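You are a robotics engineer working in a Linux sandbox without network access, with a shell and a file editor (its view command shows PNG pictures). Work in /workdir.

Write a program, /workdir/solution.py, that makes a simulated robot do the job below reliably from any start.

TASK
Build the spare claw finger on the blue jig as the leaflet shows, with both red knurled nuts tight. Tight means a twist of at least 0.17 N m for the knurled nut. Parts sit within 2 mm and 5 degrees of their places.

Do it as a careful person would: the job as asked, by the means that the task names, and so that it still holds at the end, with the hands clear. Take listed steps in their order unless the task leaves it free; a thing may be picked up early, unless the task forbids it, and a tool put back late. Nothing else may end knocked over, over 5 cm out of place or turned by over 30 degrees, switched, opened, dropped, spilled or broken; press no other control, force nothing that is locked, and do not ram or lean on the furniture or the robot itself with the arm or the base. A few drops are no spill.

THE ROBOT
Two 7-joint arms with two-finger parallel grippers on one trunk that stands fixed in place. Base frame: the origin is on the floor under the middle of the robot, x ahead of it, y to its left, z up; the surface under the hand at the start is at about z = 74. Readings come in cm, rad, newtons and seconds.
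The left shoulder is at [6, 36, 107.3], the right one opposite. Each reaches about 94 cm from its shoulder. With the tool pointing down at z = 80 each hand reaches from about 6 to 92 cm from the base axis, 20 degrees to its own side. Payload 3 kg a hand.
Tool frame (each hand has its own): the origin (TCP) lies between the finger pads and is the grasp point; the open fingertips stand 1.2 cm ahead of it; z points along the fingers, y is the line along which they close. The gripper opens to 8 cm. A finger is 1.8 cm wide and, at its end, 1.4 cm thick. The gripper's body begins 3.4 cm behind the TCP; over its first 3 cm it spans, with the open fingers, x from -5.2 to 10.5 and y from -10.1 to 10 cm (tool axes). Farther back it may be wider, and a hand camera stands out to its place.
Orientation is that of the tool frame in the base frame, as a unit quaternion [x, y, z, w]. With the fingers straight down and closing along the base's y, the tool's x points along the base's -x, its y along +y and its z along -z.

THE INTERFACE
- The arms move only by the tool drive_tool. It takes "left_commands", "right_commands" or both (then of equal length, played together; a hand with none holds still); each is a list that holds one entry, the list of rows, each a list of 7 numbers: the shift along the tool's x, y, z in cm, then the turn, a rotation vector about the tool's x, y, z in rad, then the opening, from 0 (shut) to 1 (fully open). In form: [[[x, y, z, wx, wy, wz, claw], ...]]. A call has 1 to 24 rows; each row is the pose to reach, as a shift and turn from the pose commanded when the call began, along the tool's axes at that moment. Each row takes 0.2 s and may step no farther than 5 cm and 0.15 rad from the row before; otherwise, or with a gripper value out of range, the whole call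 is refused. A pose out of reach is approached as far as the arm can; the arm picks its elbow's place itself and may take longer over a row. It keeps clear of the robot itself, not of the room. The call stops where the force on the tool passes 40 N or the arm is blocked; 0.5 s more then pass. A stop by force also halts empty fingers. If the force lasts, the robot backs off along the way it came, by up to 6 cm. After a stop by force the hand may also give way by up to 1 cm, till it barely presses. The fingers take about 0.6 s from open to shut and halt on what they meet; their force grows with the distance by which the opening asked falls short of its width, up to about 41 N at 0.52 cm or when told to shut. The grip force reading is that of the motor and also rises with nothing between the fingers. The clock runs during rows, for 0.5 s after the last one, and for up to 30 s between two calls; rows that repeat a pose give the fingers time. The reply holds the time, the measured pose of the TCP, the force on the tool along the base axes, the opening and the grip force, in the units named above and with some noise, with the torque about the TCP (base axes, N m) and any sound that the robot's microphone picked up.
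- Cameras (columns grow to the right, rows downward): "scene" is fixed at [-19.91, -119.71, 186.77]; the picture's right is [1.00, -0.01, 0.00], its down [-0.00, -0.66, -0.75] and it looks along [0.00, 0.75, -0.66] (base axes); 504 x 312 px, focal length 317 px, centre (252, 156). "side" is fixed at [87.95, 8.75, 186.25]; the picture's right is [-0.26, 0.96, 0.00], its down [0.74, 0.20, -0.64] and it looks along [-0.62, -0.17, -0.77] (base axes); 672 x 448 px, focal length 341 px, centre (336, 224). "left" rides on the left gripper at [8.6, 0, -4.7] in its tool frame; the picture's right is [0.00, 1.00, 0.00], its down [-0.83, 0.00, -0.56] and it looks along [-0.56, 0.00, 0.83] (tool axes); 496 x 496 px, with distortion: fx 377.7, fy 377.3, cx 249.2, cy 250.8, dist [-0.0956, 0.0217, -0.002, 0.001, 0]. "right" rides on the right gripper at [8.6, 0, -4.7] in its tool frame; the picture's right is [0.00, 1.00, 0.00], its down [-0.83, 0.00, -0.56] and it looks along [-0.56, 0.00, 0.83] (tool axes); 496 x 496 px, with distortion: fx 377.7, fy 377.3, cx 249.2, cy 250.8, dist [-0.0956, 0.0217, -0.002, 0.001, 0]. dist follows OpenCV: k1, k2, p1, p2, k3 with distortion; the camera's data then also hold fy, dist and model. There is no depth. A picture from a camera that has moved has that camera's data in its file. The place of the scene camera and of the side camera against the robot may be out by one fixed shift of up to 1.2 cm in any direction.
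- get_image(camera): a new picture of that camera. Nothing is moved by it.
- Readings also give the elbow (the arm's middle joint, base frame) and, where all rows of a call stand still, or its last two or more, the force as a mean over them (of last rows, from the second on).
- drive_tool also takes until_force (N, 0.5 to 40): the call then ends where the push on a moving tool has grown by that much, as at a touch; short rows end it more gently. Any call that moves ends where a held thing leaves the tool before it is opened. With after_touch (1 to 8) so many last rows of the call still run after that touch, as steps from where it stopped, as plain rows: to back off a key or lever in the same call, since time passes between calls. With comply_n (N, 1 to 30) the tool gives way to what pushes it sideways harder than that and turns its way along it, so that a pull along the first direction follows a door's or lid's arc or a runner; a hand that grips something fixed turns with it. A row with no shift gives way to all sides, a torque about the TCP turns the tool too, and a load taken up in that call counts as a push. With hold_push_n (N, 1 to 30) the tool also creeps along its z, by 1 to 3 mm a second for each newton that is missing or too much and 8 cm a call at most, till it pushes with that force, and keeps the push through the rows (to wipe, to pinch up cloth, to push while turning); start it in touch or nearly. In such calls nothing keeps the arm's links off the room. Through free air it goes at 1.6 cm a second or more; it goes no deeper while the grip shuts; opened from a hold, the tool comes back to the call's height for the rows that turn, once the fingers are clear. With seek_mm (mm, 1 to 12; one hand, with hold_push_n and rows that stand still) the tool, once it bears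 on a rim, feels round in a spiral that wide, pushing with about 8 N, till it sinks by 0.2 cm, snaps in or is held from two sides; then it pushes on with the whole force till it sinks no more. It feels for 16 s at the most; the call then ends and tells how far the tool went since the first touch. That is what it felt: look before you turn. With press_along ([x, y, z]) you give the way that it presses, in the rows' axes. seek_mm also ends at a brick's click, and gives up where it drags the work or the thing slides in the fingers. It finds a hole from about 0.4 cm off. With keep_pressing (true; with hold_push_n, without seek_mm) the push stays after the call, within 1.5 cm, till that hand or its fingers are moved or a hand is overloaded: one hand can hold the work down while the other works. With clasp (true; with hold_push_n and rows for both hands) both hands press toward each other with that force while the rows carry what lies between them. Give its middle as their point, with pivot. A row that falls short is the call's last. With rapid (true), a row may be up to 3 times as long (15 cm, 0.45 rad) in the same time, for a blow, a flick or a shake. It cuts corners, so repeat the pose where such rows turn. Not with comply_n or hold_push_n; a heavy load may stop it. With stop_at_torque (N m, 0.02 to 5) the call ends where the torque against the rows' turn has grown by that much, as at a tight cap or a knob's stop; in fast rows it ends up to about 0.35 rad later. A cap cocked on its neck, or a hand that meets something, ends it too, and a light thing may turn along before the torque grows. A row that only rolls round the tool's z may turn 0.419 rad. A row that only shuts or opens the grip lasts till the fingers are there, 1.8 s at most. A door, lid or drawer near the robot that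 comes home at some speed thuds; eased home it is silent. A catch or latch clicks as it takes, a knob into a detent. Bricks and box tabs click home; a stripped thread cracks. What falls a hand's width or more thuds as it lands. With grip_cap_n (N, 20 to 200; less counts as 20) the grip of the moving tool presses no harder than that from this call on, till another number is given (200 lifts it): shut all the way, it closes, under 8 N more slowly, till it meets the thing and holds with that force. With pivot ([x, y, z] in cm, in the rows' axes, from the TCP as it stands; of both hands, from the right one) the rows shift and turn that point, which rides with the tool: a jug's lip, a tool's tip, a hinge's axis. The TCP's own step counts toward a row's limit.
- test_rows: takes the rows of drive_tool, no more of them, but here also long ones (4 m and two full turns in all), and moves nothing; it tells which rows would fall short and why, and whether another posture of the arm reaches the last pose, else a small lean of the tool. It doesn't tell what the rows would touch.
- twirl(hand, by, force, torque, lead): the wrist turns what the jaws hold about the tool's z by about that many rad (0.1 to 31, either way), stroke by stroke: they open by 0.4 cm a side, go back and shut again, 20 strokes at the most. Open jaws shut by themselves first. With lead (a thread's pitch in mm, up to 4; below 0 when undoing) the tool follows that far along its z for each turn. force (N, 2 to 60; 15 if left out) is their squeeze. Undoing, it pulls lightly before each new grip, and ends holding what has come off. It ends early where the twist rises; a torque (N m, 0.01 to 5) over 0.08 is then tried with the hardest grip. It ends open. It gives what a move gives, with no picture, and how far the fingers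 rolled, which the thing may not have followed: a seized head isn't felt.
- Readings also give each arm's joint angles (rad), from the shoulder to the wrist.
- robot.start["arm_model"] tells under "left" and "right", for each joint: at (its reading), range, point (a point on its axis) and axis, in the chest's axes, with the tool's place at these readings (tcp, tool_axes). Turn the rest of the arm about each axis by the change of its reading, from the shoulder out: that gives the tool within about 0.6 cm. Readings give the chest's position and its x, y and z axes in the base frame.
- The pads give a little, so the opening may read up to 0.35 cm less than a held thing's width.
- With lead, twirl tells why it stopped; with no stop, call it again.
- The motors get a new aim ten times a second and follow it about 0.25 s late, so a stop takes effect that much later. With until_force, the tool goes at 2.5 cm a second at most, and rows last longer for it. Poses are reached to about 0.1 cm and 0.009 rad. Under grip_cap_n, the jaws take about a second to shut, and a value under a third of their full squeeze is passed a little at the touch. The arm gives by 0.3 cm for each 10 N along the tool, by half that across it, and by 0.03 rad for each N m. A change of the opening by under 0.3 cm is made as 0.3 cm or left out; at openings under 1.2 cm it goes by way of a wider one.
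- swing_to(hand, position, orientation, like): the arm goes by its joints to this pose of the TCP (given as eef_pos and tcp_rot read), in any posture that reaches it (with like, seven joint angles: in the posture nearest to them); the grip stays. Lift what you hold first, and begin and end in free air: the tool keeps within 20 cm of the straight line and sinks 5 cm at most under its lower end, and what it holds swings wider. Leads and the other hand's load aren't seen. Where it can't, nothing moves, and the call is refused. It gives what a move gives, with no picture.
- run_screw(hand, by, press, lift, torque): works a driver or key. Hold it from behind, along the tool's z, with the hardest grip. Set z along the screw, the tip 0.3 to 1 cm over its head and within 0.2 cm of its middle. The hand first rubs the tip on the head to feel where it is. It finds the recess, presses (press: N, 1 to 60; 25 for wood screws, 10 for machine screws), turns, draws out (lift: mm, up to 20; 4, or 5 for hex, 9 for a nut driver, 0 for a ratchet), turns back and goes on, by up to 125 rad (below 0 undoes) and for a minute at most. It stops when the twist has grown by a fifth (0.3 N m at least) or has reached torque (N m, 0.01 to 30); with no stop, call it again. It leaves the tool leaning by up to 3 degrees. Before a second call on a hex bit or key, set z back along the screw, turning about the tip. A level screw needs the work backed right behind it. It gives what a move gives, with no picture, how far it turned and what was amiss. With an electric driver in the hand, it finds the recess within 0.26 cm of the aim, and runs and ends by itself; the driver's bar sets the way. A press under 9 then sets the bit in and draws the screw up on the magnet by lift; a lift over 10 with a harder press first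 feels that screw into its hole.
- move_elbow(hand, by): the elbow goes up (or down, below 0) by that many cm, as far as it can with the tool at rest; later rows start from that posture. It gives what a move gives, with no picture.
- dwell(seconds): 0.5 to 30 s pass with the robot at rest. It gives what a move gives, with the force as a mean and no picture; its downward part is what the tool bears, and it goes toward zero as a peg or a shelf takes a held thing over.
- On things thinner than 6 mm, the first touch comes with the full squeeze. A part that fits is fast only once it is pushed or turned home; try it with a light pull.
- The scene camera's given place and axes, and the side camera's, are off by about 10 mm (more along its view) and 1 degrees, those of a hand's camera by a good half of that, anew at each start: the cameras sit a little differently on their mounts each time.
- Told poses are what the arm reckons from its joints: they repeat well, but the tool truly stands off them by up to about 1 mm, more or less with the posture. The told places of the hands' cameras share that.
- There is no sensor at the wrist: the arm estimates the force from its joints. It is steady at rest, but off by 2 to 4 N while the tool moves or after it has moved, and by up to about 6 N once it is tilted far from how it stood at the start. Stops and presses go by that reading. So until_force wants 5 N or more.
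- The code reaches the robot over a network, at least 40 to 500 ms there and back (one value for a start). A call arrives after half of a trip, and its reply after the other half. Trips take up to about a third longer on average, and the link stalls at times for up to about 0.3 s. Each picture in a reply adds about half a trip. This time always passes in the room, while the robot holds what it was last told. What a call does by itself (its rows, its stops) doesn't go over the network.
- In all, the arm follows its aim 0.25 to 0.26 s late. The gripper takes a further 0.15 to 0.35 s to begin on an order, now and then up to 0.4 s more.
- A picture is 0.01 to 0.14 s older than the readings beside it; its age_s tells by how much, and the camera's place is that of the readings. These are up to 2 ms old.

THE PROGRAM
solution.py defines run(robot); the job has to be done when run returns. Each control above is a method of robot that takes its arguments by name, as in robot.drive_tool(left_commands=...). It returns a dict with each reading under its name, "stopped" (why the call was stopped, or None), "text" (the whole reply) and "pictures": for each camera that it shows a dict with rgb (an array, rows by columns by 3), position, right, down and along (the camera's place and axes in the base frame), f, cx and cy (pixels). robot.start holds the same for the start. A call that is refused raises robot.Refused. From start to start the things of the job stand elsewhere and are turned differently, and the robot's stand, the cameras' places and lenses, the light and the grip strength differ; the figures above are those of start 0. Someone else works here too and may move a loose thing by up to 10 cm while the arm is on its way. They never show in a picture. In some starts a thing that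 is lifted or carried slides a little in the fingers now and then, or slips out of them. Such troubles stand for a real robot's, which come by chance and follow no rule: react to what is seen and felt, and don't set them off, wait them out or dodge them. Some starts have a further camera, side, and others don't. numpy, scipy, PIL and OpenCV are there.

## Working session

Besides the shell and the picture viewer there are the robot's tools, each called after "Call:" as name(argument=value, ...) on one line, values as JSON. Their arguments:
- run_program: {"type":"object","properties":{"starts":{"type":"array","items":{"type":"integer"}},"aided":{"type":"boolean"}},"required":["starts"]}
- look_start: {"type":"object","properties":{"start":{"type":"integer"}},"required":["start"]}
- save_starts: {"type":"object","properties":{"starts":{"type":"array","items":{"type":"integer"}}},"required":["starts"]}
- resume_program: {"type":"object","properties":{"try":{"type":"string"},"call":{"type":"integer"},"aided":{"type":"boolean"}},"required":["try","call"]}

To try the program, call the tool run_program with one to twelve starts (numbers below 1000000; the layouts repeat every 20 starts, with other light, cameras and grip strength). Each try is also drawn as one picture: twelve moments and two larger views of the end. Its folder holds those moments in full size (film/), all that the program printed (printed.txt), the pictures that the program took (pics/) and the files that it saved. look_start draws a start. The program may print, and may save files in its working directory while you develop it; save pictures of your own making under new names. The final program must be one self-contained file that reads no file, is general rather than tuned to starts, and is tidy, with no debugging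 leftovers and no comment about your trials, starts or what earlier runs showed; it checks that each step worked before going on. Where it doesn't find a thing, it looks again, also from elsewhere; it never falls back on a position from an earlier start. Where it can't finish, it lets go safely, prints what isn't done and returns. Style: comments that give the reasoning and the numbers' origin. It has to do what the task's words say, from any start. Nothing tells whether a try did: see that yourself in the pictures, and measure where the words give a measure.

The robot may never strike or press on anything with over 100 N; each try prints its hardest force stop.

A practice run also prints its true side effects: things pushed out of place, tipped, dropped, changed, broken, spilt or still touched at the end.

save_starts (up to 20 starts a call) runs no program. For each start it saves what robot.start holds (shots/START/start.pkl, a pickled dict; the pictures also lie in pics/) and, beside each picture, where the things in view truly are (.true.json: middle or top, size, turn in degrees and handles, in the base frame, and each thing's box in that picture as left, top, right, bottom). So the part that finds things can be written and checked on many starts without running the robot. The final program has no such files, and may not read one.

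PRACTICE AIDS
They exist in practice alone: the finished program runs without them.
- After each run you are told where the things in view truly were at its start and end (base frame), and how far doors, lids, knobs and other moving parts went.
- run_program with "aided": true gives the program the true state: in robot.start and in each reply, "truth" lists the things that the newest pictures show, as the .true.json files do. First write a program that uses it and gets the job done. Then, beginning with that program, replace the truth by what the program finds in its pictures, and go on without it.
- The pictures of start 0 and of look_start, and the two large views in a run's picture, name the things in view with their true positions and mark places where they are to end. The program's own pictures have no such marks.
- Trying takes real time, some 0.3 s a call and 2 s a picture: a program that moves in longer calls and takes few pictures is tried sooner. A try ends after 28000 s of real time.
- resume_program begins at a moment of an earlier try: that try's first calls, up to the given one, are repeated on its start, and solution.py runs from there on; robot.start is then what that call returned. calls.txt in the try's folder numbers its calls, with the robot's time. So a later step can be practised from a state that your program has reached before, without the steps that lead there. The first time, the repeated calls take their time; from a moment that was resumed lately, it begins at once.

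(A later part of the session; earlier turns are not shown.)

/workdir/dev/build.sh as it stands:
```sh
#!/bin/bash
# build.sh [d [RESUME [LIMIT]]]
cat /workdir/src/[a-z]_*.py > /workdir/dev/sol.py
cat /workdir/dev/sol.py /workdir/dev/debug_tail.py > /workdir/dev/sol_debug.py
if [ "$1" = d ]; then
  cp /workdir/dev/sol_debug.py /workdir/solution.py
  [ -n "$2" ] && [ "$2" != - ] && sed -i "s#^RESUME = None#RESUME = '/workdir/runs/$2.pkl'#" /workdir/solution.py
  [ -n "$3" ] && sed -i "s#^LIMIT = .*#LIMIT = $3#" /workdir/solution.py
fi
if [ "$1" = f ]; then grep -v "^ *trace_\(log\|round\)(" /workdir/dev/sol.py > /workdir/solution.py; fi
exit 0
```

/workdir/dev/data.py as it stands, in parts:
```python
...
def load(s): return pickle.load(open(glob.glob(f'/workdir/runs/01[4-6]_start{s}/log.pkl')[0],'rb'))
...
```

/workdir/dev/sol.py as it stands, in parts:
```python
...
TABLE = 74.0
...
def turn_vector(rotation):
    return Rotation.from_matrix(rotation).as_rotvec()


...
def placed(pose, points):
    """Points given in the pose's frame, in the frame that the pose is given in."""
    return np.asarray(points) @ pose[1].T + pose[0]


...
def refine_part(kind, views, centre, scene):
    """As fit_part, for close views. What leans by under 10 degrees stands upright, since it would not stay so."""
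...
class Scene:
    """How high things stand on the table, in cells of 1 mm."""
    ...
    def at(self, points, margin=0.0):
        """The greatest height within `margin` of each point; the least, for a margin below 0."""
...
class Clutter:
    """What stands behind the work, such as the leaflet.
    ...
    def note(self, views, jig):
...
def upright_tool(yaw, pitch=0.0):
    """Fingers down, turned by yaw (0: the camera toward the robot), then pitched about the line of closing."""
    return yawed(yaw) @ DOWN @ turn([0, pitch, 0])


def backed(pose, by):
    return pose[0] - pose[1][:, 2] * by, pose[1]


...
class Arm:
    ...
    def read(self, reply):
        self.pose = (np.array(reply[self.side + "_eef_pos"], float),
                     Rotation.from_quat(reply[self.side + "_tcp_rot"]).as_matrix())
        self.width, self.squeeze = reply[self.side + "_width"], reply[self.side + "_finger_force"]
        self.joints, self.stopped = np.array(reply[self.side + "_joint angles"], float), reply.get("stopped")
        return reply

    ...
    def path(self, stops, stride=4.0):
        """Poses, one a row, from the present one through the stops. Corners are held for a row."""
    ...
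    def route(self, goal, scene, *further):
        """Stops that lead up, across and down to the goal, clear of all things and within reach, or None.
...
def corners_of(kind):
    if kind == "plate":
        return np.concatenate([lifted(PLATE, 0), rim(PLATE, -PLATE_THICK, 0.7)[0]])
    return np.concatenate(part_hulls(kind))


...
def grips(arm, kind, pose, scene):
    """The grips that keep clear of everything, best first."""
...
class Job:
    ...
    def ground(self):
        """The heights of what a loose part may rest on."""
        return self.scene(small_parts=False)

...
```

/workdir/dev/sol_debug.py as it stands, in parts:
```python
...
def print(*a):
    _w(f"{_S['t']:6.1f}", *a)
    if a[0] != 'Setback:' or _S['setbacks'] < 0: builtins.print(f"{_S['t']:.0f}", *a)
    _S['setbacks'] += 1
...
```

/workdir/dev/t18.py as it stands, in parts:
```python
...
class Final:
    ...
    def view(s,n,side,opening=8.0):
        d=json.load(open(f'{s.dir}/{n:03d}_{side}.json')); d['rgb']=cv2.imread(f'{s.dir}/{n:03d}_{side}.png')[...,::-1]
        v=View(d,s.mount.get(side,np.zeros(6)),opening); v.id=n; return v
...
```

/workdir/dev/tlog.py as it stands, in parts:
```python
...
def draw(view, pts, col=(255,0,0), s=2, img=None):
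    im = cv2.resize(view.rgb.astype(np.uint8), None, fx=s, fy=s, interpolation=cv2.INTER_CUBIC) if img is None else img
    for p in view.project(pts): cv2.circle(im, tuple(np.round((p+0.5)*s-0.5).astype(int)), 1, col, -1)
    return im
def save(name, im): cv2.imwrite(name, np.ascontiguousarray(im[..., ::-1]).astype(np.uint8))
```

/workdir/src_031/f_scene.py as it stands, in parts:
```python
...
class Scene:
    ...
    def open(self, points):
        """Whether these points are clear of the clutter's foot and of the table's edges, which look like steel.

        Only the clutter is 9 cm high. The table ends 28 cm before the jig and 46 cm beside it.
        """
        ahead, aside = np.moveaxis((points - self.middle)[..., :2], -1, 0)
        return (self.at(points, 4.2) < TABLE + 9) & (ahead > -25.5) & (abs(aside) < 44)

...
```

```bash
cd /workdir; cat src/g_arm.py; ls runs/041_start129/pics | wc -l; ls runs/041_start129/pics | sed -n 1,40p | tr '\n' ' '; cat dev/tlog.py | head -40
```

```text
# ---------------------------------------------------------------------------
# The arms
# ---------------------------------------------------------------------------
CRUISE = TABLE + 7.6  # on its way nothing of a hand is lower: a nut on a bolt's tip stands 7.3 high
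SWING_HEIGHT = CRUISE + 9  # on a swing by its joints the arm may sink by 5 cm, and the hand may lean
TOUCH = 6  # N; the force estimate is off by up to 4 N
PITCH = 0.1  # of the bolts' M6 thread
NEUTRAL = [0, -0.4, 0, 2.6, 0, 0.9, -1.5]  # either arm's joint angles at its parking place, with the elbow up


class Setback(Exception):
    """Something did not go as planned; the step is to be tried again."""


# Points on the gripper's body, the box behind it, the camera's stalk and the wrist, 3 mm too big.
BODY = np.concatenate([
    lattice(np.linspace(-2.3, 2.3, 7), np.linspace(-10.4, 10.4, 28), [-3.2]),
    lattice([-3, 3], np.linspace(-10.4, 10.4, 12), [-6, -9]),
    lattice(np.linspace(-5.5, -2.9, 4), np.linspace(-1.9, 1.9, 6), [-4.4]),
    lattice([-5.5], np.linspace(-1.9, 1.9, 6), np.linspace(-5, -9, 6)),
    lattice(np.linspace(3, 9.6, 10), np.linspace(-2.5, 2.5, 8), [-3.2]),
    lattice([10.8], np.linspace(-2.5, 2.5, 8), [-5, -7, -9]),
    *(lifted(CIRCLE[::2] * radius, z) for radius, z in ((5.5, -11), (6, -15), (9, -21), (9, -28)))])


def hand_points(opening, width=None):
    """Points on the hand, in the tool frame; with `width`, on all that the fingers pass in shutting to it."""
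    inner = (opening if width is None else width) / 2
    levels = ((1.2, 0.55, 1.4), (0.85, 0.9, 1.4), (0.3, 0.9, 1.5), (-0.3, 0.9, 1.7),
              (-1.0, 1.0, 1.95), (-1.8, 1.05, 2.3), (-2.6, 1.05, 2.7))  # z, half width, thickness
    return np.concatenate([BODY] + [
        lattice(np.linspace(-half, half, 5), side * np.linspace(inner, opening / 2 + thick, 6), [z])
        for side in (-1, 1) for z, half, thick in levels])


def upright_tool(yaw, pitch=0.0):
    """Fingers down, turned by yaw (0: the camera toward the robot), then pitched about the line of closing."""
    return yawed(yaw) @ DOWN @ turn([0, pitch, 0])


def backed(pose, by):
    return pose[0] - pose[1][:, 2] * by, pose[1]


def raised(pose, by):
    return pose[0] + UP * by, pose[1]


def wrapped(angle, period=2 * np.pi):
    return (angle + period / 2) % period - period / 2


class Arm:
    def __init__(self, robot, side):
        self.robot, self.side, self.sign = robot, side, 1 if side == "left" else -1
        self.shoulder = np.array([6, 36 * self.sign, 107.3])
        self.read(robot.start)
        self.ranges = np.array(robot.start["arm_model"][side]["range"], float)
        self.opening = 8.0
        self.mount = np.zeros(6)  # how the camera sits off its told place
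        self.bias = None  # how far off the other arm this one reckons places near the jig
        self.kind = self.held = self.held_width = None  # what it holds; that thing's pose in the tool frame and width
        self.refusals = 0  # how often it has tried to get rid of that thing after a setback

    def read(self, reply):
        self.pose = (np.array(reply[self.side + "_eef_pos"], float),
                     Rotation.from_quat(reply[self.side + "_tcp_rot"]).as_matrix())
        self.width, self.squeeze = reply[self.side + "_width"], reply[self.side + "_finger_force"]
        self.joints, self.stopped = np.array(reply[self.side + "_joint angles"], float), reply.get("stopped")
        return reply

    def look(self):
        return View(self.robot.get_image(camera=self.side)["pictures"][self.side], self.mount, self.width)

    def drive(self, steps, **options):
        rows = [[*map(float, step), self.opening / 8] for step in steps]
        return self.read(self.robot.drive_tool(**{self.side + "_commands": [rows]}, **options))

    def set_fingers(self, opening, **options):
        self.opening = float(np.clip(opening, 0, 8))
        self.drive([np.zeros(6)], **options)

    def roll(self, by, **options):
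        """Turn slowly about the tool's z."""
        self.drive([(0, 0, 0, 0, 0, angle) for angle in np.linspace(0, by, 20)[1:]], **options)

    def twirl(self, by, torque):
        """Turn a nut on with the hardest grip. Returns how far the fingers rolled and whether the torque was met."""
        reply = self.read(self.robot.twirl(hand=self.side, by=float(by), force=60, torque=torque, lead=10 * PITCH))
        self.opening = self.width
        trace_log("twirl", by, torque, self.pose[0], [l for l in reply["text"].split("\n") if not l.startswith(("left_", "right_", "chest", "t:"))])
        return float(reply["fingers rolled"]), "rose to the torque" in reply["text"]

    def swing(self, pose):
        """Go by the joints to a pose, in the posture nearest to the neutral one, if that can be done."""
        with suppress(self.robot.Refused):
            self.read(self.robot.swing_to(hand=self.side, position=pose[0].tolist(), like=NEUTRAL,
                                          orientation=Rotation.from_matrix(pose[1]).as_quat().tolist()))
        trace_log("swing", self.side, self.joints, self.off(pose))

    def cramped(self):
        """Over many moves the arm's own choice of its elbow's place can drift till a joint nears its end."""
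        return abs(self.joints[2]) > 1.5 or abs(self.joints[:6, None] - self.ranges[:6]).min() < 0.12

    def holds(self):
        """The pads give, so the opening reads up to 0.35 less than the part's width."""
        return -0.4 < self.width - self.held_width < 0.3

    def let_go(self, by=1.0):
        self.set_fingers(self.width + by)
        self.kind = self.held = None

    def points(self):
        """Points on the hand and on what it holds, in the tool frame."""
        if self.kind is None:
            return hand_points(max(self.opening, self.width))
        return np.concatenate([hand_points(self.width), placed(self.held, corners_of(self.kind))])

    def middle_yaw(self, position):
        """The yaw at which the last joint is in the middle of its range of +-2.87 rad."""
        x, y, _ = position - self.shoulder
        return np.arctan2(y, x) - self.sign * np.pi / 4

    def angles(self, pose):
        """The pose as position, lean and yaw. Moving these evenly never winds the wrist past its end."""
        lean = pointing(-pose[1][:, 2])
        middle = self.middle_yaw(pose[0])
        yaw = middle + wrapped(turn_vector(lean.T @ pose[1] @ DOWN)[2] - middle)
        return np.r_[pose[0], turn_vector(lean)[:2], yaw]

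    def allows(self, pose):
        """The last joint must not be wound up, and the elbow neither folded nor stretched to its end."""
        wrist = backed(pose, 21)[0] - self.shoulder
        return (abs(self.angles(pose)[5] - self.middle_yaw(pose[0])) < 2.6
                and np.linalg.norm(wrist[:2]) > 26.5 and np.linalg.norm(wrist) < 78)

    def leaning(self, position):
        """The lean that an upright tool needs to reach there: wrist outward near the shoulder, inward far from it."""
        outward = (position - self.shoulder) * (1, 1, 0)
        distance = np.linalg.norm(outward)
        return turn(np.cross(UP, unit(outward)) * np.clip((np.clip(distance, 31, 75) - distance) / 20, -0.4, 0.4))

    def path(self, stops, stride=4.0):
        """Poses, one a row, from the present one through the stops. Corners are held for a row."""
        poses, here = [], self.angles(self.pose)
        for there in map(self.angles, stops):
            way = there - here
            count = int(max(np.linalg.norm(way[:3]) / stride, np.linalg.norm(way[3:]) / 0.115)) + 1
            poses += poses[-1:]
            poses += [(a[:3], turn([*a[3:5], 0]) @ upright_tool(a[5])) for a in np.linspace(here, there, count + 1)[1:]]
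            here = there
        return poses

    def steps(self, poses):
        """The poses as shifts and turns from the present one; turns count on past half a circle."""
        steps = [np.zeros(6)]
        for position, axes in poses:
            short = turn_vector(self.pose[1].T @ axes)
            steps.append(np.r_[local(self.pose, position), min(
                short, short - 2 * np.pi * unit(short), key=lambda v: np.linalg.norm(v - steps[-1][3:]))])
        return steps[1:]

    def off(self, pose):
        return np.linalg.norm(pose[0] - self.pose[0]), np.linalg.norm(turn_vector(self.pose[1].T @ pose[1]))

    def reaches(self, stops):
        steps = self.steps(self.path(stops))
        rows = [[*map(float, steps[i]), self.opening / 8] for i in np.linspace(0, len(steps) - 1, 20).astype(int)]
        try:
            return "would fall short" not in self.robot.test_rows(**{self.side + "_commands": [rows]})["text"]
        except self.robot.Refused:
            return False

    def follow(self, stops, stride=4.0, **options):
        """Go through the stops; False if the arm was stopped or fell short."""
        poses = self.path(stops, stride)
        for first in range(0, len(poses), 24):
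            reply = self.drive(self.steps(poses[first:first + 24]), **options)
            distance, angle = self.off(poses[first:first + 24][-1])
            if "out of reach" in reply["text"]:
                # Later rows count from the aim that it has not reached, so that is taken back within reach.
                inward = unit((np.array([55, 0, 0]) - self.pose[0]) * (1, 1, 0))
                self.drive([np.r_[4.5 * inward @ self.pose[1], 0, 0, 0]])
                return False
            if reply["stopped"] or distance > 0.7 or angle > 0.03:
                return False
        return True

    def go(self, *stops, stride=4.0):
        if not self.follow(stops, stride):
            raise Setback(f"the {self.side} hand did not get where it was sent"
                          + (f" ({self.stopped})" if self.stopped else ""))

    def settle(self, pose):
        """Go to a pose near by as exactly as the arm can: to about 0.6 mm and 7 mrad."""
        for _ in range(3):
            distance, angle = self.off(pose)
            if distance < 0.075 and angle < 0.008:
                break
            self.go(pose, stride=1.5)

    def feel(self, pose, stride=0.15):
        """Go slowly toward the pose and stop at a touch. Returns how far the tool is from it then."""
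        self.follow([pose], stride, until_force=TOUCH)
        return self.off(pose)[0]

    def aloft(self, pose, floor=CRUISE):
        return raised(pose, max(0, floor - placed(pose, self.points())[:, 2].min()))

    def route(self, goal, scene, *further):
        """Stops that lead up, across and down to the goal, clear of all things and within reach, or None.

        The arm must also be able to go on from there through the poses `further`.
        """
        points, tests = self.points(), 0
        for extra, back in ((0, 0), (2.5, 0), (2.5, 6), (0, -5), (6, 12)):
            ends = [self.aloft(pose, CRUISE + extra) for pose in (self.pose, goal)]
            # The clutter stands behind the work, so a detour leads toward the robot; one round the shoulder leads away.
            stops = ends[:1] + [(at - (back, 0, 0), axes) for at, axes in ends if back] + ends[1:]
            stops = [pose for pose in stops if max(self.off(pose)) > 0.02 or pose is stops[-1]]
            lift = len(self.path(ends[:1]))
            if self.allows(goal) and tests < 4 and (scene is None or all(
                    scene.room(placed(pose, points), 0.35) > 0.2 for pose in self.path(stops)[lift::2])):
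                stops += [goal] * bool(goal[0][2] < stops[-1][0][2] - 0.02)
                if self.reaches(stops + list(further)):
                    return stops
                tests += 1
        return None

    def travel(self, goal, scene):
        stops = self.route(goal, scene)
        if stops is None:
            raise Setback(f"the {self.side} hand has no clear way")
        self.go(*stops)


def viewpoint(target, yaw, distance, pitch=0.0):
    """The tool pose from which the target is in the middle of the picture."""
    axes = upright_tool(yaw, pitch)
    return np.asarray(target) - axes @ (CAMERA_AT + CAMERA_AXES[:, 2] * distance), axes
1534
000_left.json 000_left.png 000_right.json 000_right.png 000_scene.json 000_scene.png 000_side.json 000_side.png 006_left.json 006_left.png 012_left.json 012_left.png 015_left.json 015_left.png 019_left.json 019_left.png 022_left.json 022_left.png 029_right.json 029_right.png 032_right.json 032_right.png 036_right.json 036_right.png 039_right.json 039_right.png 043_right.json 043_right.png 047_right.json 047_right.png 050_right.json 050_right.png 054_right.json 054_right.png 058_right.json 058_right.png 062_right.json 062_right.png 066_right.json 066_right.png import pickle, sys, glob, numpy as np, cv2
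from sol import *
np.set_printoptions(suppress=True, precision=2, linewidth=200)
class Run:
    def __init__(s, run):
        s.dir = f'/workdir/runs/{run}'
        s.log, s.meta = pickle.load(open(f'{s.dir}/log.pkl', 'rb'))
        s.files = sorted(f for f in glob.glob(f'{s.dir}/pics/*.png') if not f.split('/')[-1].startswith('000'))
        s.files.sort(key=lambda f: int(f.split('/')[-1].split('_')[0]))
    def view(s, i):
        w = object.__new__(View); w.__dict__.update(s.meta[i]); w.maps = {}
        w.rgb = cv2.imread(s.files[i])[..., ::-1].astype(np.float32); return w
    def entries(s, tag, t0=0, t1=1e9):
        for g, a, k, t in s.log:
            if g == tag and t0 <= t <= t1:
                yield a, {n: s.view(v) if n == 'view' else [s.view(w) for w in v] if n == 'views' else v for n, v in k.items()}, t
    def job(s, call):
        d, arms, cl, _ = pickle.load(open(f'{s.dir}/state_{call}.pkl', 'rb'))
        job = object.__new__(Job); job.__dict__.update(d); job.clutter = Clutter(); job.clutter.__dict__.update(cl)
        job.clutter.heights = job.clutter.heights.astype(np.float32)
        job.left, job.right = object.__new__(Arm), object.__new__(Arm)
        job.left.__dict__.update(arms[0]); job.right.__dict__.update(arms[1])
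        return job
def draw(view, pts, col=(255,0,0), s=2, img=None):
    im = cv2.resize(view.rgb.astype(np.uint8), None, fx=s, fy=s, interpolation=cv2.INTER_CUBIC) if img is None else img
    for p in view.project(pts): cv2.circle(im, tuple(np.round((p+0.5)*s-0.5).astype(int)), 1, col, -1)
    return im
def save(name, im): cv2.imwrite(name, np.ascontiguousarray(im[..., ::-1]).astype(np.uint8))
```

View /workdir/runs/041_start129/film.png

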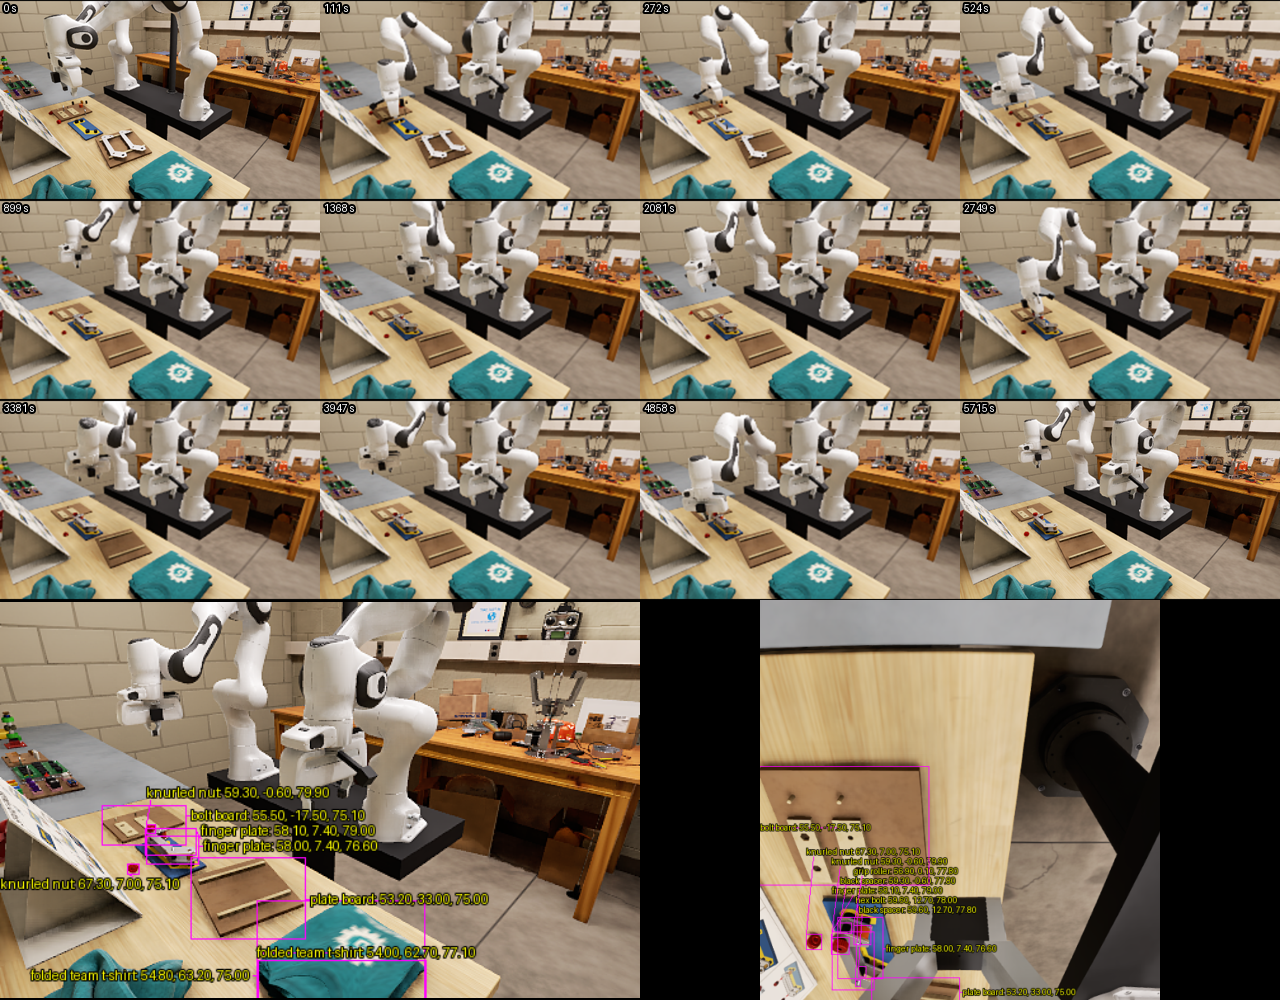

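```bash
cd /workdir/dev; ./build.sh >/dev/null; cat > t19.py <<'EOF'
from t18 import *
import sol
run='041_start129'
F=Final(run); jig=F.jig['right']; print(jig[0], np.degrees(turn_vector(jig[1])[2]))
cl=Clutter()
cl.note([F.view(n,'left') for n in (6,12,15,19,22)],jig)
cl.note([F.view(n,'right') for n in (29,32,36,39,43,47,50,54)],jig)
sc=Scene(jig,None,cl.heights)
for y in (-10,0,7,14,25):
    xs=np.arange(66,86,1.0); print(y,(sc.at(np.c_[xs,np.full(len(xs),y),xs*0])-TABLE).round(1))
pickle.dump((jig,cl.heights,cl.foreign,cl.seen),open('c129.pkl','wb'))
ns=sorted(int(os.path.basename(f).split('_')[0]) for f in glob.glob(f'{F.dir}/*_right.png'))
rows=[]
for n in ns:
    d=json.load(open(f'{F.dir}/{n:03d}_right.json')); p=np.array(d['position'])
    if np.linalg.norm(p-(67.3,7,75))<22: rows.append((n,p.round(1)))
print(len(rows)); print(rows[20:50])
EOF
python t19.py; grep -n "leaflet" -i -A12 ../start0/pics/000_scene*.json | head -5; ls ../shots | head -30; python - <<'EOF'
import json,glob
for s in (9,):
    for f in glob.glob(f'/workdir/shots/{s}/**/*scene*.true.json',recursive=True):
        d=json.load(open(f))
        for t in (d if isinstance(d,list) else d.get('things',d)): print(t)
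EOF
```

```text
[58.49  6.93 73.99] -0.32003754297546694
-10 [ 0.   0.   0.   0.   0.   0.   0.   3.3  6.2  9.  11.9 14.8 17.6 20.5 21.9 21.9 21.9 21.9 21.9 21.9]
0 [ 0.   0.   0.   0.   0.   0.   0.   3.3  6.2  9.  11.9 14.8 17.6 20.5 23.3 26.2 29.1 30.  30.  30. ]
7 [ 0.   0.   0.   0.   0.   0.   0.   3.3  6.2  9.  11.9 14.8 17.6 20.5 23.3 26.2 29.1 30.  30.  30. ]
14 [ 0.   0.   0.   0.   0.   0.   0.   3.3  6.2  9.  11.9 14.8 17.6 20.5 23.3 26.2 29.1 30.  30.  30. ]
25 [ 0.   0.   0.   0.   0.   0.   0.   2.   5.   7.8  8.7  9.7 10.5 11.5 12.6 13.4 14.6 15.9 17.1 18.4]
148
[(431, array([57.4, 10.6, 87.5])), (435, array([57.5, -4.4, 87.4])), (459, array([58.5, 12.3, 87.5])), (462, array([58.6, -2.9, 87.5])), (483, array([58.2, 10.1, 87.6])), (486, array([58.3, -5.3, 87.4])), (510, array([58.7, 11.5, 87.6])), (513, array([58.5, -3.8, 87.5])), (551, array([58.4, 13.9, 87.5])), (554, array([58.3, -1.3, 87.5])), (575, array([58.4, 10.4, 87.6])), (578, array([58.5, -5. , 87.5])), (602, array([58.6, 11.3, 87.7])), (605, array([58.8, -4. , 87.4])), (642, array([58.8, 13.5, 87.5])), (645, array([58.8, -1.7, 87.6])), (666, array([58.3, 10.6, 87.5])), (669, array([58.2, -4.7, 87.5])), (687, array([58.2, 12.3, 87.5])), (690, array([58.3, -3. , 87.5])), (727, array([58.1, 15. , 87.6])), (730, array([58.2, -0.3, 87.5])), (794, array([58.2, 16.3, 87.7])), (797, array([58.2,  1.1, 86.8])), (834, array([58.6, 15.5, 87.7])), (837, array([58.6,  0.3, 87.1])), (866, array([58.2, 12.9, 87.4])), (869, array([58.1, -2.2, 87.6])), (931, array([58.3, 14.9, 87.5])), (934, array([58.4, -0.5, 87.5]))]
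0
1
10
11
12
13
14
15
16
17
18
19
2
3
4
5
6
7
8
9
{'name': 'hex bolt', 'centre': [59.0, -19.7, 77.1], 'size': [1.0, 1.2, 4.0], 'yaw': 103.0, 'tilt': 0, 'foot_top_z': [75.1, 79.1]}
{'name': 'finger plate', 'centre': [49.2, 34.4, 76.3], 'size': [19.2, 5.8, 0.4], 'yaw': -103.0, 'tilt': 0, 'foot_top_z': [76.1, 76.5], 'box': [291, 228, 327, 245]}
{'name': 'black spacer', 'centre': [42.9, -24.4, 75.0], 'size': [1.3, 1.3, 2.0], 'yaw': 60.0, 'tilt': 0, 'foot_top_z': [74.0, 76.0]}
{'name': 'hex bolt', 'centre': [51.1, -7.9, 76.0], 'size': [1.0, 1.2, 4.0], 'yaw': -27.0, 'tilt': 0, 'foot_top_z': [74.0, 78.0]}
{'name': 'finger plate', 'centre': [57.3, 32.4, 76.3], 'size': [19.2, 5.8, 0.4], 'yaw': -103.0, 'tilt': 0, 'foot_top_z': [76.1, 76.5], 'box': [283, 242, 324, 263]}
{'name': 'black spacer', 'centre': [51.0, -26.2, 76.1], 'size': [1.3, 1.3, 2.0], 'yaw': -87.0, 'tilt': 0, 'foot_top_z': [75.1, 77.1]}
{'name': 'pivot bushing', 'centre': [46.6, -22.6, 76.5], 'size': [1.6, 1.6, 2.7], 'yaw': -121.0, 'tilt': 0, 'foot_top_z': [75.1, 77.8]}
{'name': 'grip roller', 'centre': [49.3, -17.8, 76.4], 'size': [2.2, 2.2, 2.7], 'yaw': 45.0, 'tilt': 0, 'foot_top_z': [75.1, 77.8]}
{'name': 'knurled nut', 'centre': [65.5, -22.5, 75.0], 'size': [2.3, 2.3, 1.5], 'yaw': 26.0, 'tilt': 24, 'foot_top_z': [73.7, 76.3]}
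{'name': 'knurled nut', 'centre': [65.8, -7.8, 75.1], 'size': [2.3, 2.3, 1.5], 'yaw': 117.0, 'tilt': 90, 'foot_top_z': [73.9, 76.4]}
{'name': 'bolt board', 'centre': [55.5, -17.5, 75.1], 'size': [18.0, 18.0, 2.3], 'yaw': -90.0, 'tilt': 0, 'foot_top_z': [74.0, 76.3], 'box': [180, 219, 224, 259]}
{'name': 'plate board', 'centre': [53.2, 33.0, 75.0], 'size': [22.0, 18.0, 2.1], 'yaw': -103.0, 'tilt': 0, 'foot_top_z': [74.0, 76.1], 'box': [277, 228, 329, 272]}
{'name': 'finger jig', 'centre': [58.5, 7.0, 75.2], 'size': [22.0, 9.0, 2.4], 'yaw': -90.0, 'tilt': 0, 'foot_top_z': [74.0, 76.4], 'box': [227, 238, 273, 262]}
{'name': 'claw finger leaflet', 'centre': [82.0, 4.4, 87.3], 'size': [42.0, 19.3, 26.5], 'yaw': -90.0, 'tilt': 0, 'foot_top_z': [74.0, 100.5], 'box': [167, 275, 293, 312]}
{'name': 'towel', 'centre': [86.2, -26.3, 76.4], 'corners': [[75.8, -32.6, 74.1], [84.5, -35.0, 76.4], [95.9, -27.1, 77.5], [92.9, -17.0, 74.1]], 'top_z': 81.4, 'own_corners': [[91.3, -27.2, 74.1], [94.1, -19.0, 76.4], [90.7, -19.7, 76.6], [75.8, -32.6, 74.1]], 'lies_open': 0.22, 'box': [142, 280, 177, 312]}
```

```bash
cd /workdir/dev; cat > t20.py <<'EOF'
from t18 import *
import sol,sys
jig,heights,foreign,seen=pickle.load(open('c129.pkl','rb'))
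class R:
    Refused=KeyError
def mk(heights):
    job=object.__new__(Job); job.jig=jig; job.board=None; job.clutter=Clutter(); job.clutter.heights=heights
    job.loose=[];job.plates=[];job.done=set(range(9));job.unsure=set();job.dice=np.random.default_rng(0)
    arm=object.__new__(Arm); arm.side='right';arm.sign=-1;arm.shoulder=np.array([6,-36,107.3]);arm.opening=8.0;arm.width=8.0;arm.kind=None
    arm.pose=(np.array([55,0,90.]),upright_tool(0)); arm.reaches=lambda s:True
    job.right=arm
    return job,arm
F=Final('041_start129')
ns=sorted(int(os.path.basename(f).split('_')[0]) for f in glob.glob(f'{F.dir}/*_right.png'))
job,arm=mk(heights)
views=[F.view(n,'right') for n in (431,435)]
score,pose=refine_part('nut',views,np.array([67.3,7,75.1]),job.ground()); print(score,pose[0],pose[1][:,2])
pickle.dump(pose,open('n129.pkl','wb'))
scene=job.scene()
gs=list(zip(range(10),grips(arm,'nut',pose,scene)))
print(len(gs))
for _,g in gs:
    arm.opening=g.opening
    print(g.then,g.tool[0],g.tool[1][:,2],g.tool[1][:,0],bool(arm.route(backed(g.tool,3.5),scene,g.tool)))
save('a.png',np.hstack([draw(v,placed(pose,corners_of('nut')),(0,255,0),1) for v in views]))
EOF
python t20.py; sed -n 425,470p ../runs/041_start129/calls.txt | cut -c1-170
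```

```text
0.0 [67.45  7.01 74.88] [0.52 0.15 0.84]
0
425 733.8 s test_rows
426 736.9 s drive_tool
427 737.3 s get_image
428 738.0 s test_rows
429 740.8 s drive_tool
430 741.2 s get_image
431 745.0 s test_rows
432 747.6 s drive_tool
433 748.0 s get_image
434 748.7 s test_rows
435 752.2 s drive_tool
436 752.7 s get_image
437 755.9 s drive_tool
438 756.4 s test_rows
439 759.7 s drive_tool
440 764.7 s drive_tool
441 769.3 s drive_tool
442 771.6 s drive_tool
443 772.1 s test_rows
444 776.3 s drive_tool
445 776.8 s test_rows
446 778.7 s drive_tool
447 779.1 s get_image
448 779.8 s test_rows
449 782.9 s drive_tool
450 783.4 s get_image
451 784.0 s test_rows
452 786.8 s drive_tool
453 787.2 s get_image
454 787.9 s test_rows
455 790.6 s drive_tool
456 791.0 s get_image
457 794.8 s test_rows
458 797.2 s drive_tool
459 797.6 s get_image
460 798.3 s test_rows
461 801.8 s drive_tool
462 802.2 s get_image
463 805.5 s drive_tool
464 806.0 s test_rows
465 808.9 s drive_tool
466 814.0 s drive_tool
467 818.6 s drive_tool
468 820.9 s drive_tool
469 821.5 s test_rows
470 825.6 s drive_tool
```

View /workdir/dev/a.png

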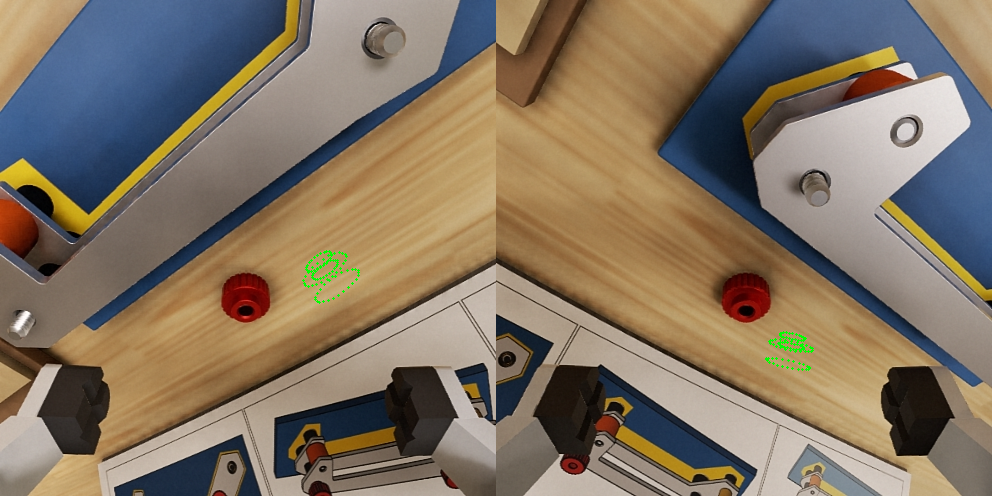

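```bash
cd /workdir; cat src/e_parts.py; ls runs/041_start129/pics | grep -E '^4[0-6][0-9]_.*png' | tr '\n' ' '
```

```text
# ---------------------------------------------------------------------------
# Small parts: stacks of cylinders, fitted to their outlines in several pictures
# ---------------------------------------------------------------------------
# Each piece is (from, to, radius) along the part's z, which points up once it is built in.
PIECES = {
    "bolt": [(-1.6, 1.95, 0.3), (-2.0, -1.6, 0.577)],
    "spacer": [(-1.0, 1.0, 0.61)],
    "roller": [(-1.0, 1.0, 1.1), (-1.35, 1.35, 0.3)],
    "bushing": [(-1.0, 1.0, 0.8), (-1.35, 1.35, 0.5)],
    "nut": [(-0.22, 0.73, 1.12), (-0.73, -0.22, 0.66)],
}
ANGLES = np.arange(24) * np.pi / 12
CIRCLE = np.stack([np.cos(ANGLES), np.sin(ANGLES)], 1)
HEXAGON = CIRCLE * (np.cos(np.pi / 6) / np.cos(ANGLES % (np.pi / 3) - np.pi / 6))[:, None]


def hull_points(low, high, radius, section=CIRCLE):
    return np.concatenate([lifted(section * radius, low), lifted(section * radius, high)])


def part_hulls(kind):
    return [hull_points(*piece, HEXAGON if kind == "bolt" and i else CIRCLE)
            for i, piece in enumerate(PIECES[kind])]


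def coloured_hulls(kind):
    """The convex pieces that show the part's colour, then the spots on its two ends that do not."""
    hulls = part_hulls(kind)
    if kind == "roller":
        return np.array([hulls[0], hull_points(-1.35, -1.0, 0.27), hull_points(1.0, 1.35, 0.27)]), 1
    if kind in ("nut", "bushing"):
        end = max(piece[1] for piece in PIECES[kind])
        return np.array(hulls + [hull_points(z, z, 0.3) for z in (-end, end)]), 2
    return np.array(hulls), len(hulls)


class Patch:
    """The pixels round a part in one picture, to be compared with the outline of a pose."""

    def __init__(self, view, kind, centre, reach, scene, samples=26):
        self.view, (self.hulls, self.solid) = view, coloured_hulls(kind)
        scale = view.focal[0] / max(local(view.pose, centre)[2], 3)
        self.step = max(1.0, reach * scale / samples)
        ticks = np.arange(-reach * scale, reach * scale, self.step)
        offsets = np.stack(np.meshgrid(ticks, ticks), -1).reshape(-1, 2)
        pixels = view.project(centre) + offsets[np.linalg.norm(offsets, axis=1) < reach * scale]
        pixels = pixels[(sample(view["clear"], pixels, 0) > 0.99) & ~np.isnan(sample(view[kind], pixels))]
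        if scene and len(pixels):
            pixels = pixels[(sample(view[kind], pixels) > 0.5) | ~scene.hides(view, pixels, centre)]
        self.seen = sample(view[kind], pixels)
        self.extent = (pixels @ CIRCLE.T).T.astype(np.float32)
        self.scale = scale
        # Metal mirrors the wood in places, so colour that is missing inside its outline counts less.
        # On a bolt these are the lower sides, which makes it look 1 mm higher than it is.
        self.shown = {"bolt": 0.45, "bushing": 0.7}.get(kind, 1)
        self.lift = 0.1 * UP * (kind == "bolt")

    def distance(self, pose):
        """How far, in pixels, each pixel lies outside the coloured part at this pose."""
        support = (self.view.project(placed(pose, self.hulls) + self.lift) @ CIRCLE.T).max(1).astype(np.float32)
        outside = (self.extent - support[:self.solid, :, None]).max(1).min(0)
        if len(support) > self.solid:
            facing = local(pose, self.view.pose[0])[2]
            if abs(facing) > 1.5:
                spot = support[self.solid + int(facing > 0)]
                outside = np.maximum(outside, -(self.extent - spot[:, None]).max(0))
        return outside

    def drawn(self, pose, blur=0, swell=0):
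        soft = max(blur * self.scale, 0.7 * self.step, 0.8)
        return 0.5 - 0.5 * np.tanh((self.distance(pose) - np.tanh(swell)) / soft)

    def gaps(self, pose, blur, swell):
        gaps = self.drawn(pose, blur, swell) - self.seen
        return np.where(gaps > 0, self.shown * gaps, gaps)


def agreement(patches, pose, swell=0):
    """Overlap of drawn and seen outlines over their union, counted to 8 mm round the part."""
    both = either = 0
    for patch in patches:
        near = patch.distance(pose) < 0.8 * patch.scale
        drawn, seen = patch.drawn(pose, 0, swell)[near], patch.seen[near]
        both, either = both + np.minimum(drawn, seen).sum(), either + np.maximum(drawn, seen).sum()
    return float(both / (either + 20))


def shifted(pose, step, frame):
    """The pose after a shift and a turn that are given in the axes `frame`."""
    return pose[0] + frame @ step[:3], turn(frame @ step[3:6]) @ pose[1]


def fit_outline(patches, pose, spread, blurs, frame=np.eye(3)):
    """(agreement, pose) for the pose near the given one that suits the patches best.

    Coarse blurs come first. A blurred camera swells or shrinks all outlines by
    up to a pixel; that is fitted too, or it would be taken for a tilt.
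    """
    x, spread = np.zeros(7), np.r_[spread, 0.1]
    for blur in blurs:
        def gaps(x):
            moved = shifted(pose, x, frame)
            return np.concatenate([patch.gaps(moved, blur, x[6]) for patch in patches])

        x = solve(gaps, spread, [0.8], x)
    return agreement(patches, shifted(pose, x, frame), x[6]), shifted(pose, x, frame)


def fit_held(kind, view, pose):
    """(score, pose) of a part in the fingers that was gripped at this pose and may have slid or swung since.

    In one picture, 1 mm of error in the camera's place looks like a slide of 1 mm or a swing of 8 degrees.
    So a change has to suit clearly better, and a slide into the hand, against gravity, counts by half.
    """
    patches, frame, fits = [Patch(view, kind, pose[0], 2.9, None, 60)], view.tool[1], []
    for handicap, start, slide, swing in ((0, 0, 0, 0), (0.03, 0, 0.2, 0), (0.06, 0.6, 0.2, 0), (0.06, 1.2, 0.2, 0),
                                          (0.14, 0, 0.2, 0.1)):
        spread = np.array([swing / 2, 0, slide, 0, swing, 0]) + 1e-5
        score, now = fit_outline(patches, (pose[0] + start * frame[:, 2], pose[1]), spread,
                                 [0.15, 0.08, 0.04, 0, 0, 0], frame)
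        inward = min(0, (now[0] - pose[0]) @ frame[:, 2])
        fits.append((score - handicap, (now[0] - frame[:, 2] * inward / 2, now[1])))
    return max(fits, key=lambda fit: fit[0])


def bolt_edges(eye):
    """Points on the edges of a bolt that show from `eye`, and the edges' directions, in the bolt's frame."""
    (_, tip, radius), (foot, shoulder, corner) = PIECES["bolt"]
    facing, aside = CIRCLE[2::4] @ eye[:2] > corner * np.cos(np.pi / 6), radius * unit(np.cross(UP, eye))
    lines = [(side * aside + shoulder * UP, side * aside + tip * UP, 8) for side in (1, -1)]
    for k, (a, b) in enumerate(zip(corner * CIRCLE[::4], corner * np.roll(CIRCLE[::4], -1, 0))):
        lines += [(lifted(a, z), lifted(b, z), 6) for z, up in ((shoulder, 1), (foot, -1))
                  if facing[k] or up * (eye[2] - z) > 0]
        if facing[k] != facing[k - 1]:
            lines.append((lifted(a, foot), lifted(a, shoulder), 3))
    points = np.concatenate([np.linspace(a, b, count + 2)[1:-1] for a, b, count in lines])
    along = np.concatenate([[b - a] * count for a, b, count in lines])
    # The shank hides a point if the line of sight passes through it.
    sight = eye - points
    passing = points + sight * np.clip(-(points * sight)[:, :2].sum(1) / (sight[:, :2] ** 2).sum(1), 0, 1)[:, None]
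    beside = np.linalg.norm(passing[:, :2], axis=1) > 0.93 * radius
    shown = beside | (passing[:, 2] < shoulder) | (passing[:, 2] > tip)
    return points[shown], along[shown]


def fit_bolt_edges(views, pose, shifts):
    """(sharpness, pose) for the spin and the one of these shifts at which a bolt's edges are sharpest.

    Steel takes on the colours round it, but its edges always show: they give its hexagon's turn to 6 degrees.
    """
    fits = []
    for axes in (pose[1] @ yawed(spin) for spin in np.radians(np.arange(0, 60, 3))):
        total = count = 0
        for view in views:
            points, along = bolt_edges(local((pose[0], axes), view.pose[0]))
            points = placed((pose[0], axes), points)
            tangent = unit(view.project(points + 0.01 * along @ axes.T) - view.project(points))
            pixels = view.project(points + shifts[:, None])
            step = np.linalg.norm(sample(view["rightward"], pixels) * tangent[:, 1:]
                                  - sample(view["downward"], pixels) * tangent[:, :1], axis=-1)
            clear = sample(view["clear"], pixels, 0)
            total, count = total + (clear * step / (step + 12)).sum(1), count + clear.sum(1)
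        sharpness = total / (count + 5)
        fits.append((float(sharpness.max()), (pose[0] + shifts[sharpness.argmax()], axes)))
    return max(fits, key=lambda found: found[0])


def pointing(axis):
    """A rotation whose z is the axis: the shortest swing from straight up."""
    swing = np.cross(UP, axis)
    size = np.linalg.norm(swing)
    return turn((swing / size if size > 1e-6 else np.array([1.0, 0, 0])) * np.arctan2(size, axis[2]))


def first_axes(kind):
    """Directions to start a fit from. Only bolts and nuts have two different ends."""
    leaning = [np.r_[np.sin(0.8) * d, np.cos(0.8)] for d in CIRCLE[::6]]
    lying = [np.r_[d, 0] for d in CIRCLE[::3]]
    if kind == "bolt":
        return [UP] + lying
    return [UP] + leaning + (lying[::2] + [-UP] if kind == "nut" else lying[:4])


def fit_part(kind, views, centre, scene):
    """(score, pose) of the part near `centre`: the agreement, less where it could not rest so."""
    corners = np.concatenate(part_hulls(kind))
    size = np.linalg.norm(corners, axis=1).max()

    def ranked(patches, poses, blurs):
        fits = [fit_outline(patches, pose, [0.7, 0.7, 0.7, 0.4, 0.4, 0.4], blurs) for pose in poses]
        return sorted(((score * scene.bears(placed(pose, corners)), pose) for score, pose in fits),
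                      key=lambda found: -found[0])

    rough = ranked([Patch(view, kind, centre, size + 1.3, scene, 14) for view in views],
                   [(centre, pointing(axis)) for axis in first_axes(kind)], [0.25, 0.15, 0.08, 0.05])
    if rough[0][0] < 0.2:
        return rough[0]
    return ranked([Patch(view, kind, rough[0][1][0], size + 0.9, scene) for view in views],
                  [pose for _, pose in rough[:3]], [0.05, 0, 0, 0])[0]


def refine_part(kind, views, centre, scene):
    """As fit_part, for close views. What leans by under 10 degrees stands upright, since it would not stay so."""
    score, pose = fit_part(kind, views, centre, scene)
    if kind == "bolt":
        score = np.sqrt(score * fit_bolt_edges(views, pose, lattice(*[np.linspace(-0.18, 0.18, 7)] * 3))[0])
    if pose[1][2, 2] > np.cos(np.radians(10)):
        patches = [Patch(view, kind, pose[0], 2.6, scene, 45) for view in views]
        pose = fit_outline(patches, (pose[0], np.eye(3)), [0.3, 0.3, 0.3, 1e-4, 1e-4, 1e-4], [0] * 5)[1]
        afloat = pose[0][2] + min(piece[0] for piece in PIECES[kind]) - scene.at(pose[0])
        if abs(afloat) < 0.2:
            pose = pose[0] - UP * afloat, pose[1]
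    elif kind == "bolt":
        # A lying bolt is too thin for the pictures' 1 mm of error, so an end near the ground is set on it.
        ends = placed(pose, [(0, 0, -1.8), (0, 0, 1.95)])
        afloat = ends[:, 2] - (0.5, 0.3) - scene.at(ends, -0.3)
        head, tip = ends - np.outer(afloat * (abs(afloat) < 0.35), UP)
        pose = head + 1.8 * unit(tip - head), pointing(unit(tip - head))
    return score, pose
401_right.png 404_right.png 407_right.png 419_right.png 422_right.png 425_right.png 428_right.png 431_right.png 435_right.png 446_right.png 450_right.png 453_right.png 456_right.png 459_right.png 462_right.png 
```

```bash
cd /workdir/dev; cat > t21.py <<'EOF'
exec(open('t20.py').read().split("views=[F.view")[0])
rows=[]
for n in ns:
    d=json.load(open(f'{F.dir}/{n:03d}_right.json')); p=np.array(d['position'])
    if p[2]<89 and n>380: rows.append(n)
groups=[]
for n in rows:
    if groups and n-groups[-1][-1]<=5: groups[-1].append(n)
    else: groups.append([n])
g=job.ground(); out=[]
for grp in groups[:60]:
    views=[F.view(n,'right') for n in grp]
    v=views[0]; aim=v.tool[0]-3.3*v.tool[1][:,0]; aim[2]=75.1
    score,pose=refine_part('nut',views,aim,g); print(grp,'%.2f'%score,pose[0],pose[1][:,2]); out.append((grp,score,pose))
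pickle.dump(out,open('n129.pkl','wb'))
EOF
time python t21.py
```

```text
[383] 0.80 [66.44 -0.27 74.37] [ 0.01 -0.01 -1.  ]
[404, 407] 0.89 [65.88  1.95 74.77] [ 0.04 -0.02 -1.  ]
[431, 435] 0.88 [66.37  3.12 74.76] [ 0.04 -0.   -1.  ]
[459, 462] 0.88 [67.67  5.01 74.72] [ 0.04 -0.02 -1.  ]
[483, 486] 0.89 [67.23  2.7  74.75] [ 0.05 -0.01 -1.  ]
[510, 513] 0.88 [67.9   4.28 74.73] [ 0.04 -0.02 -1.  ]
[551, 554] 0.88 [67.53  6.36 74.71] [ 0.03 -0.01 -1.  ]
[575, 578] 0.55 [67.62  3.74 74.87] [-0.41  0.33 -0.85]
[602, 605] 0.88 [67.6   3.73 74.76] [ 0.05 -0.01 -1.  ]
[642, 645] 0.87 [67.91  6.   74.75] [ 0.04 -0.01 -1.  ]
[666, 669] 0.34 [67.26  3.93 75.2 ] [-0.86 -0.11 -0.51]
[687, 690] 0.88 [67.75  5.06 74.72] [ 0.02 -0.03 -1.  ]
[727, 730] 0.88 [67.34  7.43 74.76] [ 0.03 -0.04 -1.  ]
[750, 754, 757] 0.87 [ 65.38 -22.57  74.99] [0.51 0.03 0.86]
[794, 797] 0.87 [67.53  9.02 74.75] [ 0.03 -0.04 -1.  ]
[834, 837] 0.87 [67.94  8.16 74.7 ] [ 0.03 -0.03 -1.  ]
[866, 869] 0.88 [67.23  5.45 74.72] [ 0.03 -0.01 -1.  ]
[893, 896, 899] 0.86 [ 65.37 -22.35  75.04] [0.61 0.07 0.79]
[931, 934] 0.87 [67.47  7.35 74.74] [ 0.04 -0.02 -1.  ]
[964, 967] 0.88 [67.88  6.35 74.74] [ 0.05 -0.02 -1.  ]
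[990, 993, 996] 0.86 [ 65.39 -22.33  75.  ] [0.6  0.06 0.79]
[1015, 1018, 1021] 0.86 [ 65.39 -22.33  75.  ] [0.59 0.1  0.8 ]
[1046, 1049] 0.87 [68.05  8.98 74.74] [ 0.02 -0.02 -1.  ]
[1073, 1076, 1079] 0.86 [ 65.4  -22.35  75.04] [0.62 0.06 0.78]
[1117, 1120] 0.87 [68.22  7.17 74.75] [ 0.04 -0.02 -1.  ]
[1149, 1152] 0.87 [67.74  9.58 74.75] [ 0.03 -0.02 -1.  ]
[1189, 1192] 0.88 [67.59  7.32 74.74] [ 0.04 -0.03 -1.  ]
[1229, 1232] 0.88 [67.75  9.29 74.74] [ 0.02 -0.02 -1.  ]
[1261, 1264] 0.88 [68.11  7.58 74.74] [ 0.03 -0.02 -1.  ]
[1288, 1291, 1294] 0.88 [ 65.49 -22.66  75.02] [ 0.71 -0.26  0.66]
[1331, 1334] 0.89 [67.54 10.17 74.74] [ 0.03 -0.01 -1.  ]
[1364, 1367] 0.88 [68.18  8.99 74.74] [ 0.03 -0.03 -1.  ]
[1390, 1393] 0.88 [67.34  5.55 74.71] [ 0.02 -0.   -1.  ]
[1466, 1469, 1472, 1476] 0.87 [ 65.51 -21.66  75.  ] [0.72 0.28 0.63]
[1484] 0.00 [49.21  7.54 74.48] [0.44 0.54 0.72]
[1492, 1495, 1498, 1501] 0.91 [46.49  4.85 74.73] [0. 0. 1.]
[1508] 0.00 [56.6  -1.85 74.68] [-0.13 -0.16  0.98]
[1546, 1549] 0.00 [59.25 -0.7  74.91] [-0.47  0.42  0.77]
[1623, 1626] 0.88 [67.56  3.59 74.76] [ 0.03 -0.03 -1.  ]
[1647, 1650] 0.38 [67.73  4.45 75.17] [-0.85 -0.03 -0.52]
[1680, 1683] 0.88 [68.21  5.4  74.75] [ 0.05 -0.   -1.  ]
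[1767, 1770] 0.89 [67.8   3.07 74.72] [ 0.04 -0.01 -1.  ]
[1806, 1809] 0.88 [67.56  5.32 74.74] [ 0.05 -0.01 -1.  ]
[1846, 1849] 0.88 [67.73  6.31 74.75] [ 0.05 -0.01 -1.  ]
[1869, 1872] 0.37 [67.04  3.12 75.04] [-0.86 -0.2  -0.47]
[1891, 1894] 0.89 [67.39  4.05 74.77] [ 0.04 -0.02 -1.  ]
[1930, 1933] 0.88 [68.23  6.1  74.78] [ 0.05 -0.   -1.  ]
[1964, 1967] 0.87 [67.94  7.75 74.73] [ 0.03 -0.03 -1.  ]
[2003, 2006] 0.87 [68.05  9.76 74.73] [ 0.03 -0.02 -1.  ]
[2043, 2046] 0.88 [68.17  7.13 74.74] [ 0.02 -0.04 -1.  ]
[2107, 2110] 0.53 [67.12  4.78 74.63] [0.82 0.   0.57]
[2133, 2136] 0.88 [67.68  4.58 74.76] [ 0.04 -0.03 -1.  ]
[2173, 2176] 0.88 [67.34  6.97 74.79] [ 0.04 -0.01 -1.  ]
[2265, 2268] 0.88 [68.13  4.86 74.74] [ 0.04 -0.03 -1.  ]
[2305, 2308] 0.87 [67.78  7.24 74.75] [ 0.04 -0.02 -1.  ]
[2337, 2340] 0.87 [67.39  9.43 74.73] [ 0.03 -0.02 -1.  ]
[2376, 2379] 0.88 [67.58  8.12 74.73] [ 0.01 -0.03 -1.  ]
[2416, 2419] 0.87 [67.72  7.06 74.74] [ 0.03 -0.02 -1.  ]
[2448, 2451] 0.88 [67.51  8.67 74.73] [ 0.03 -0.02 -1.  ]
[2487, 2490] 0.88 [67.79  7.39 74.74] [ 0.02 -0.04 -1.  ]
real	0m19.423s
user	0m19.652s
sys	0m0.132s
```

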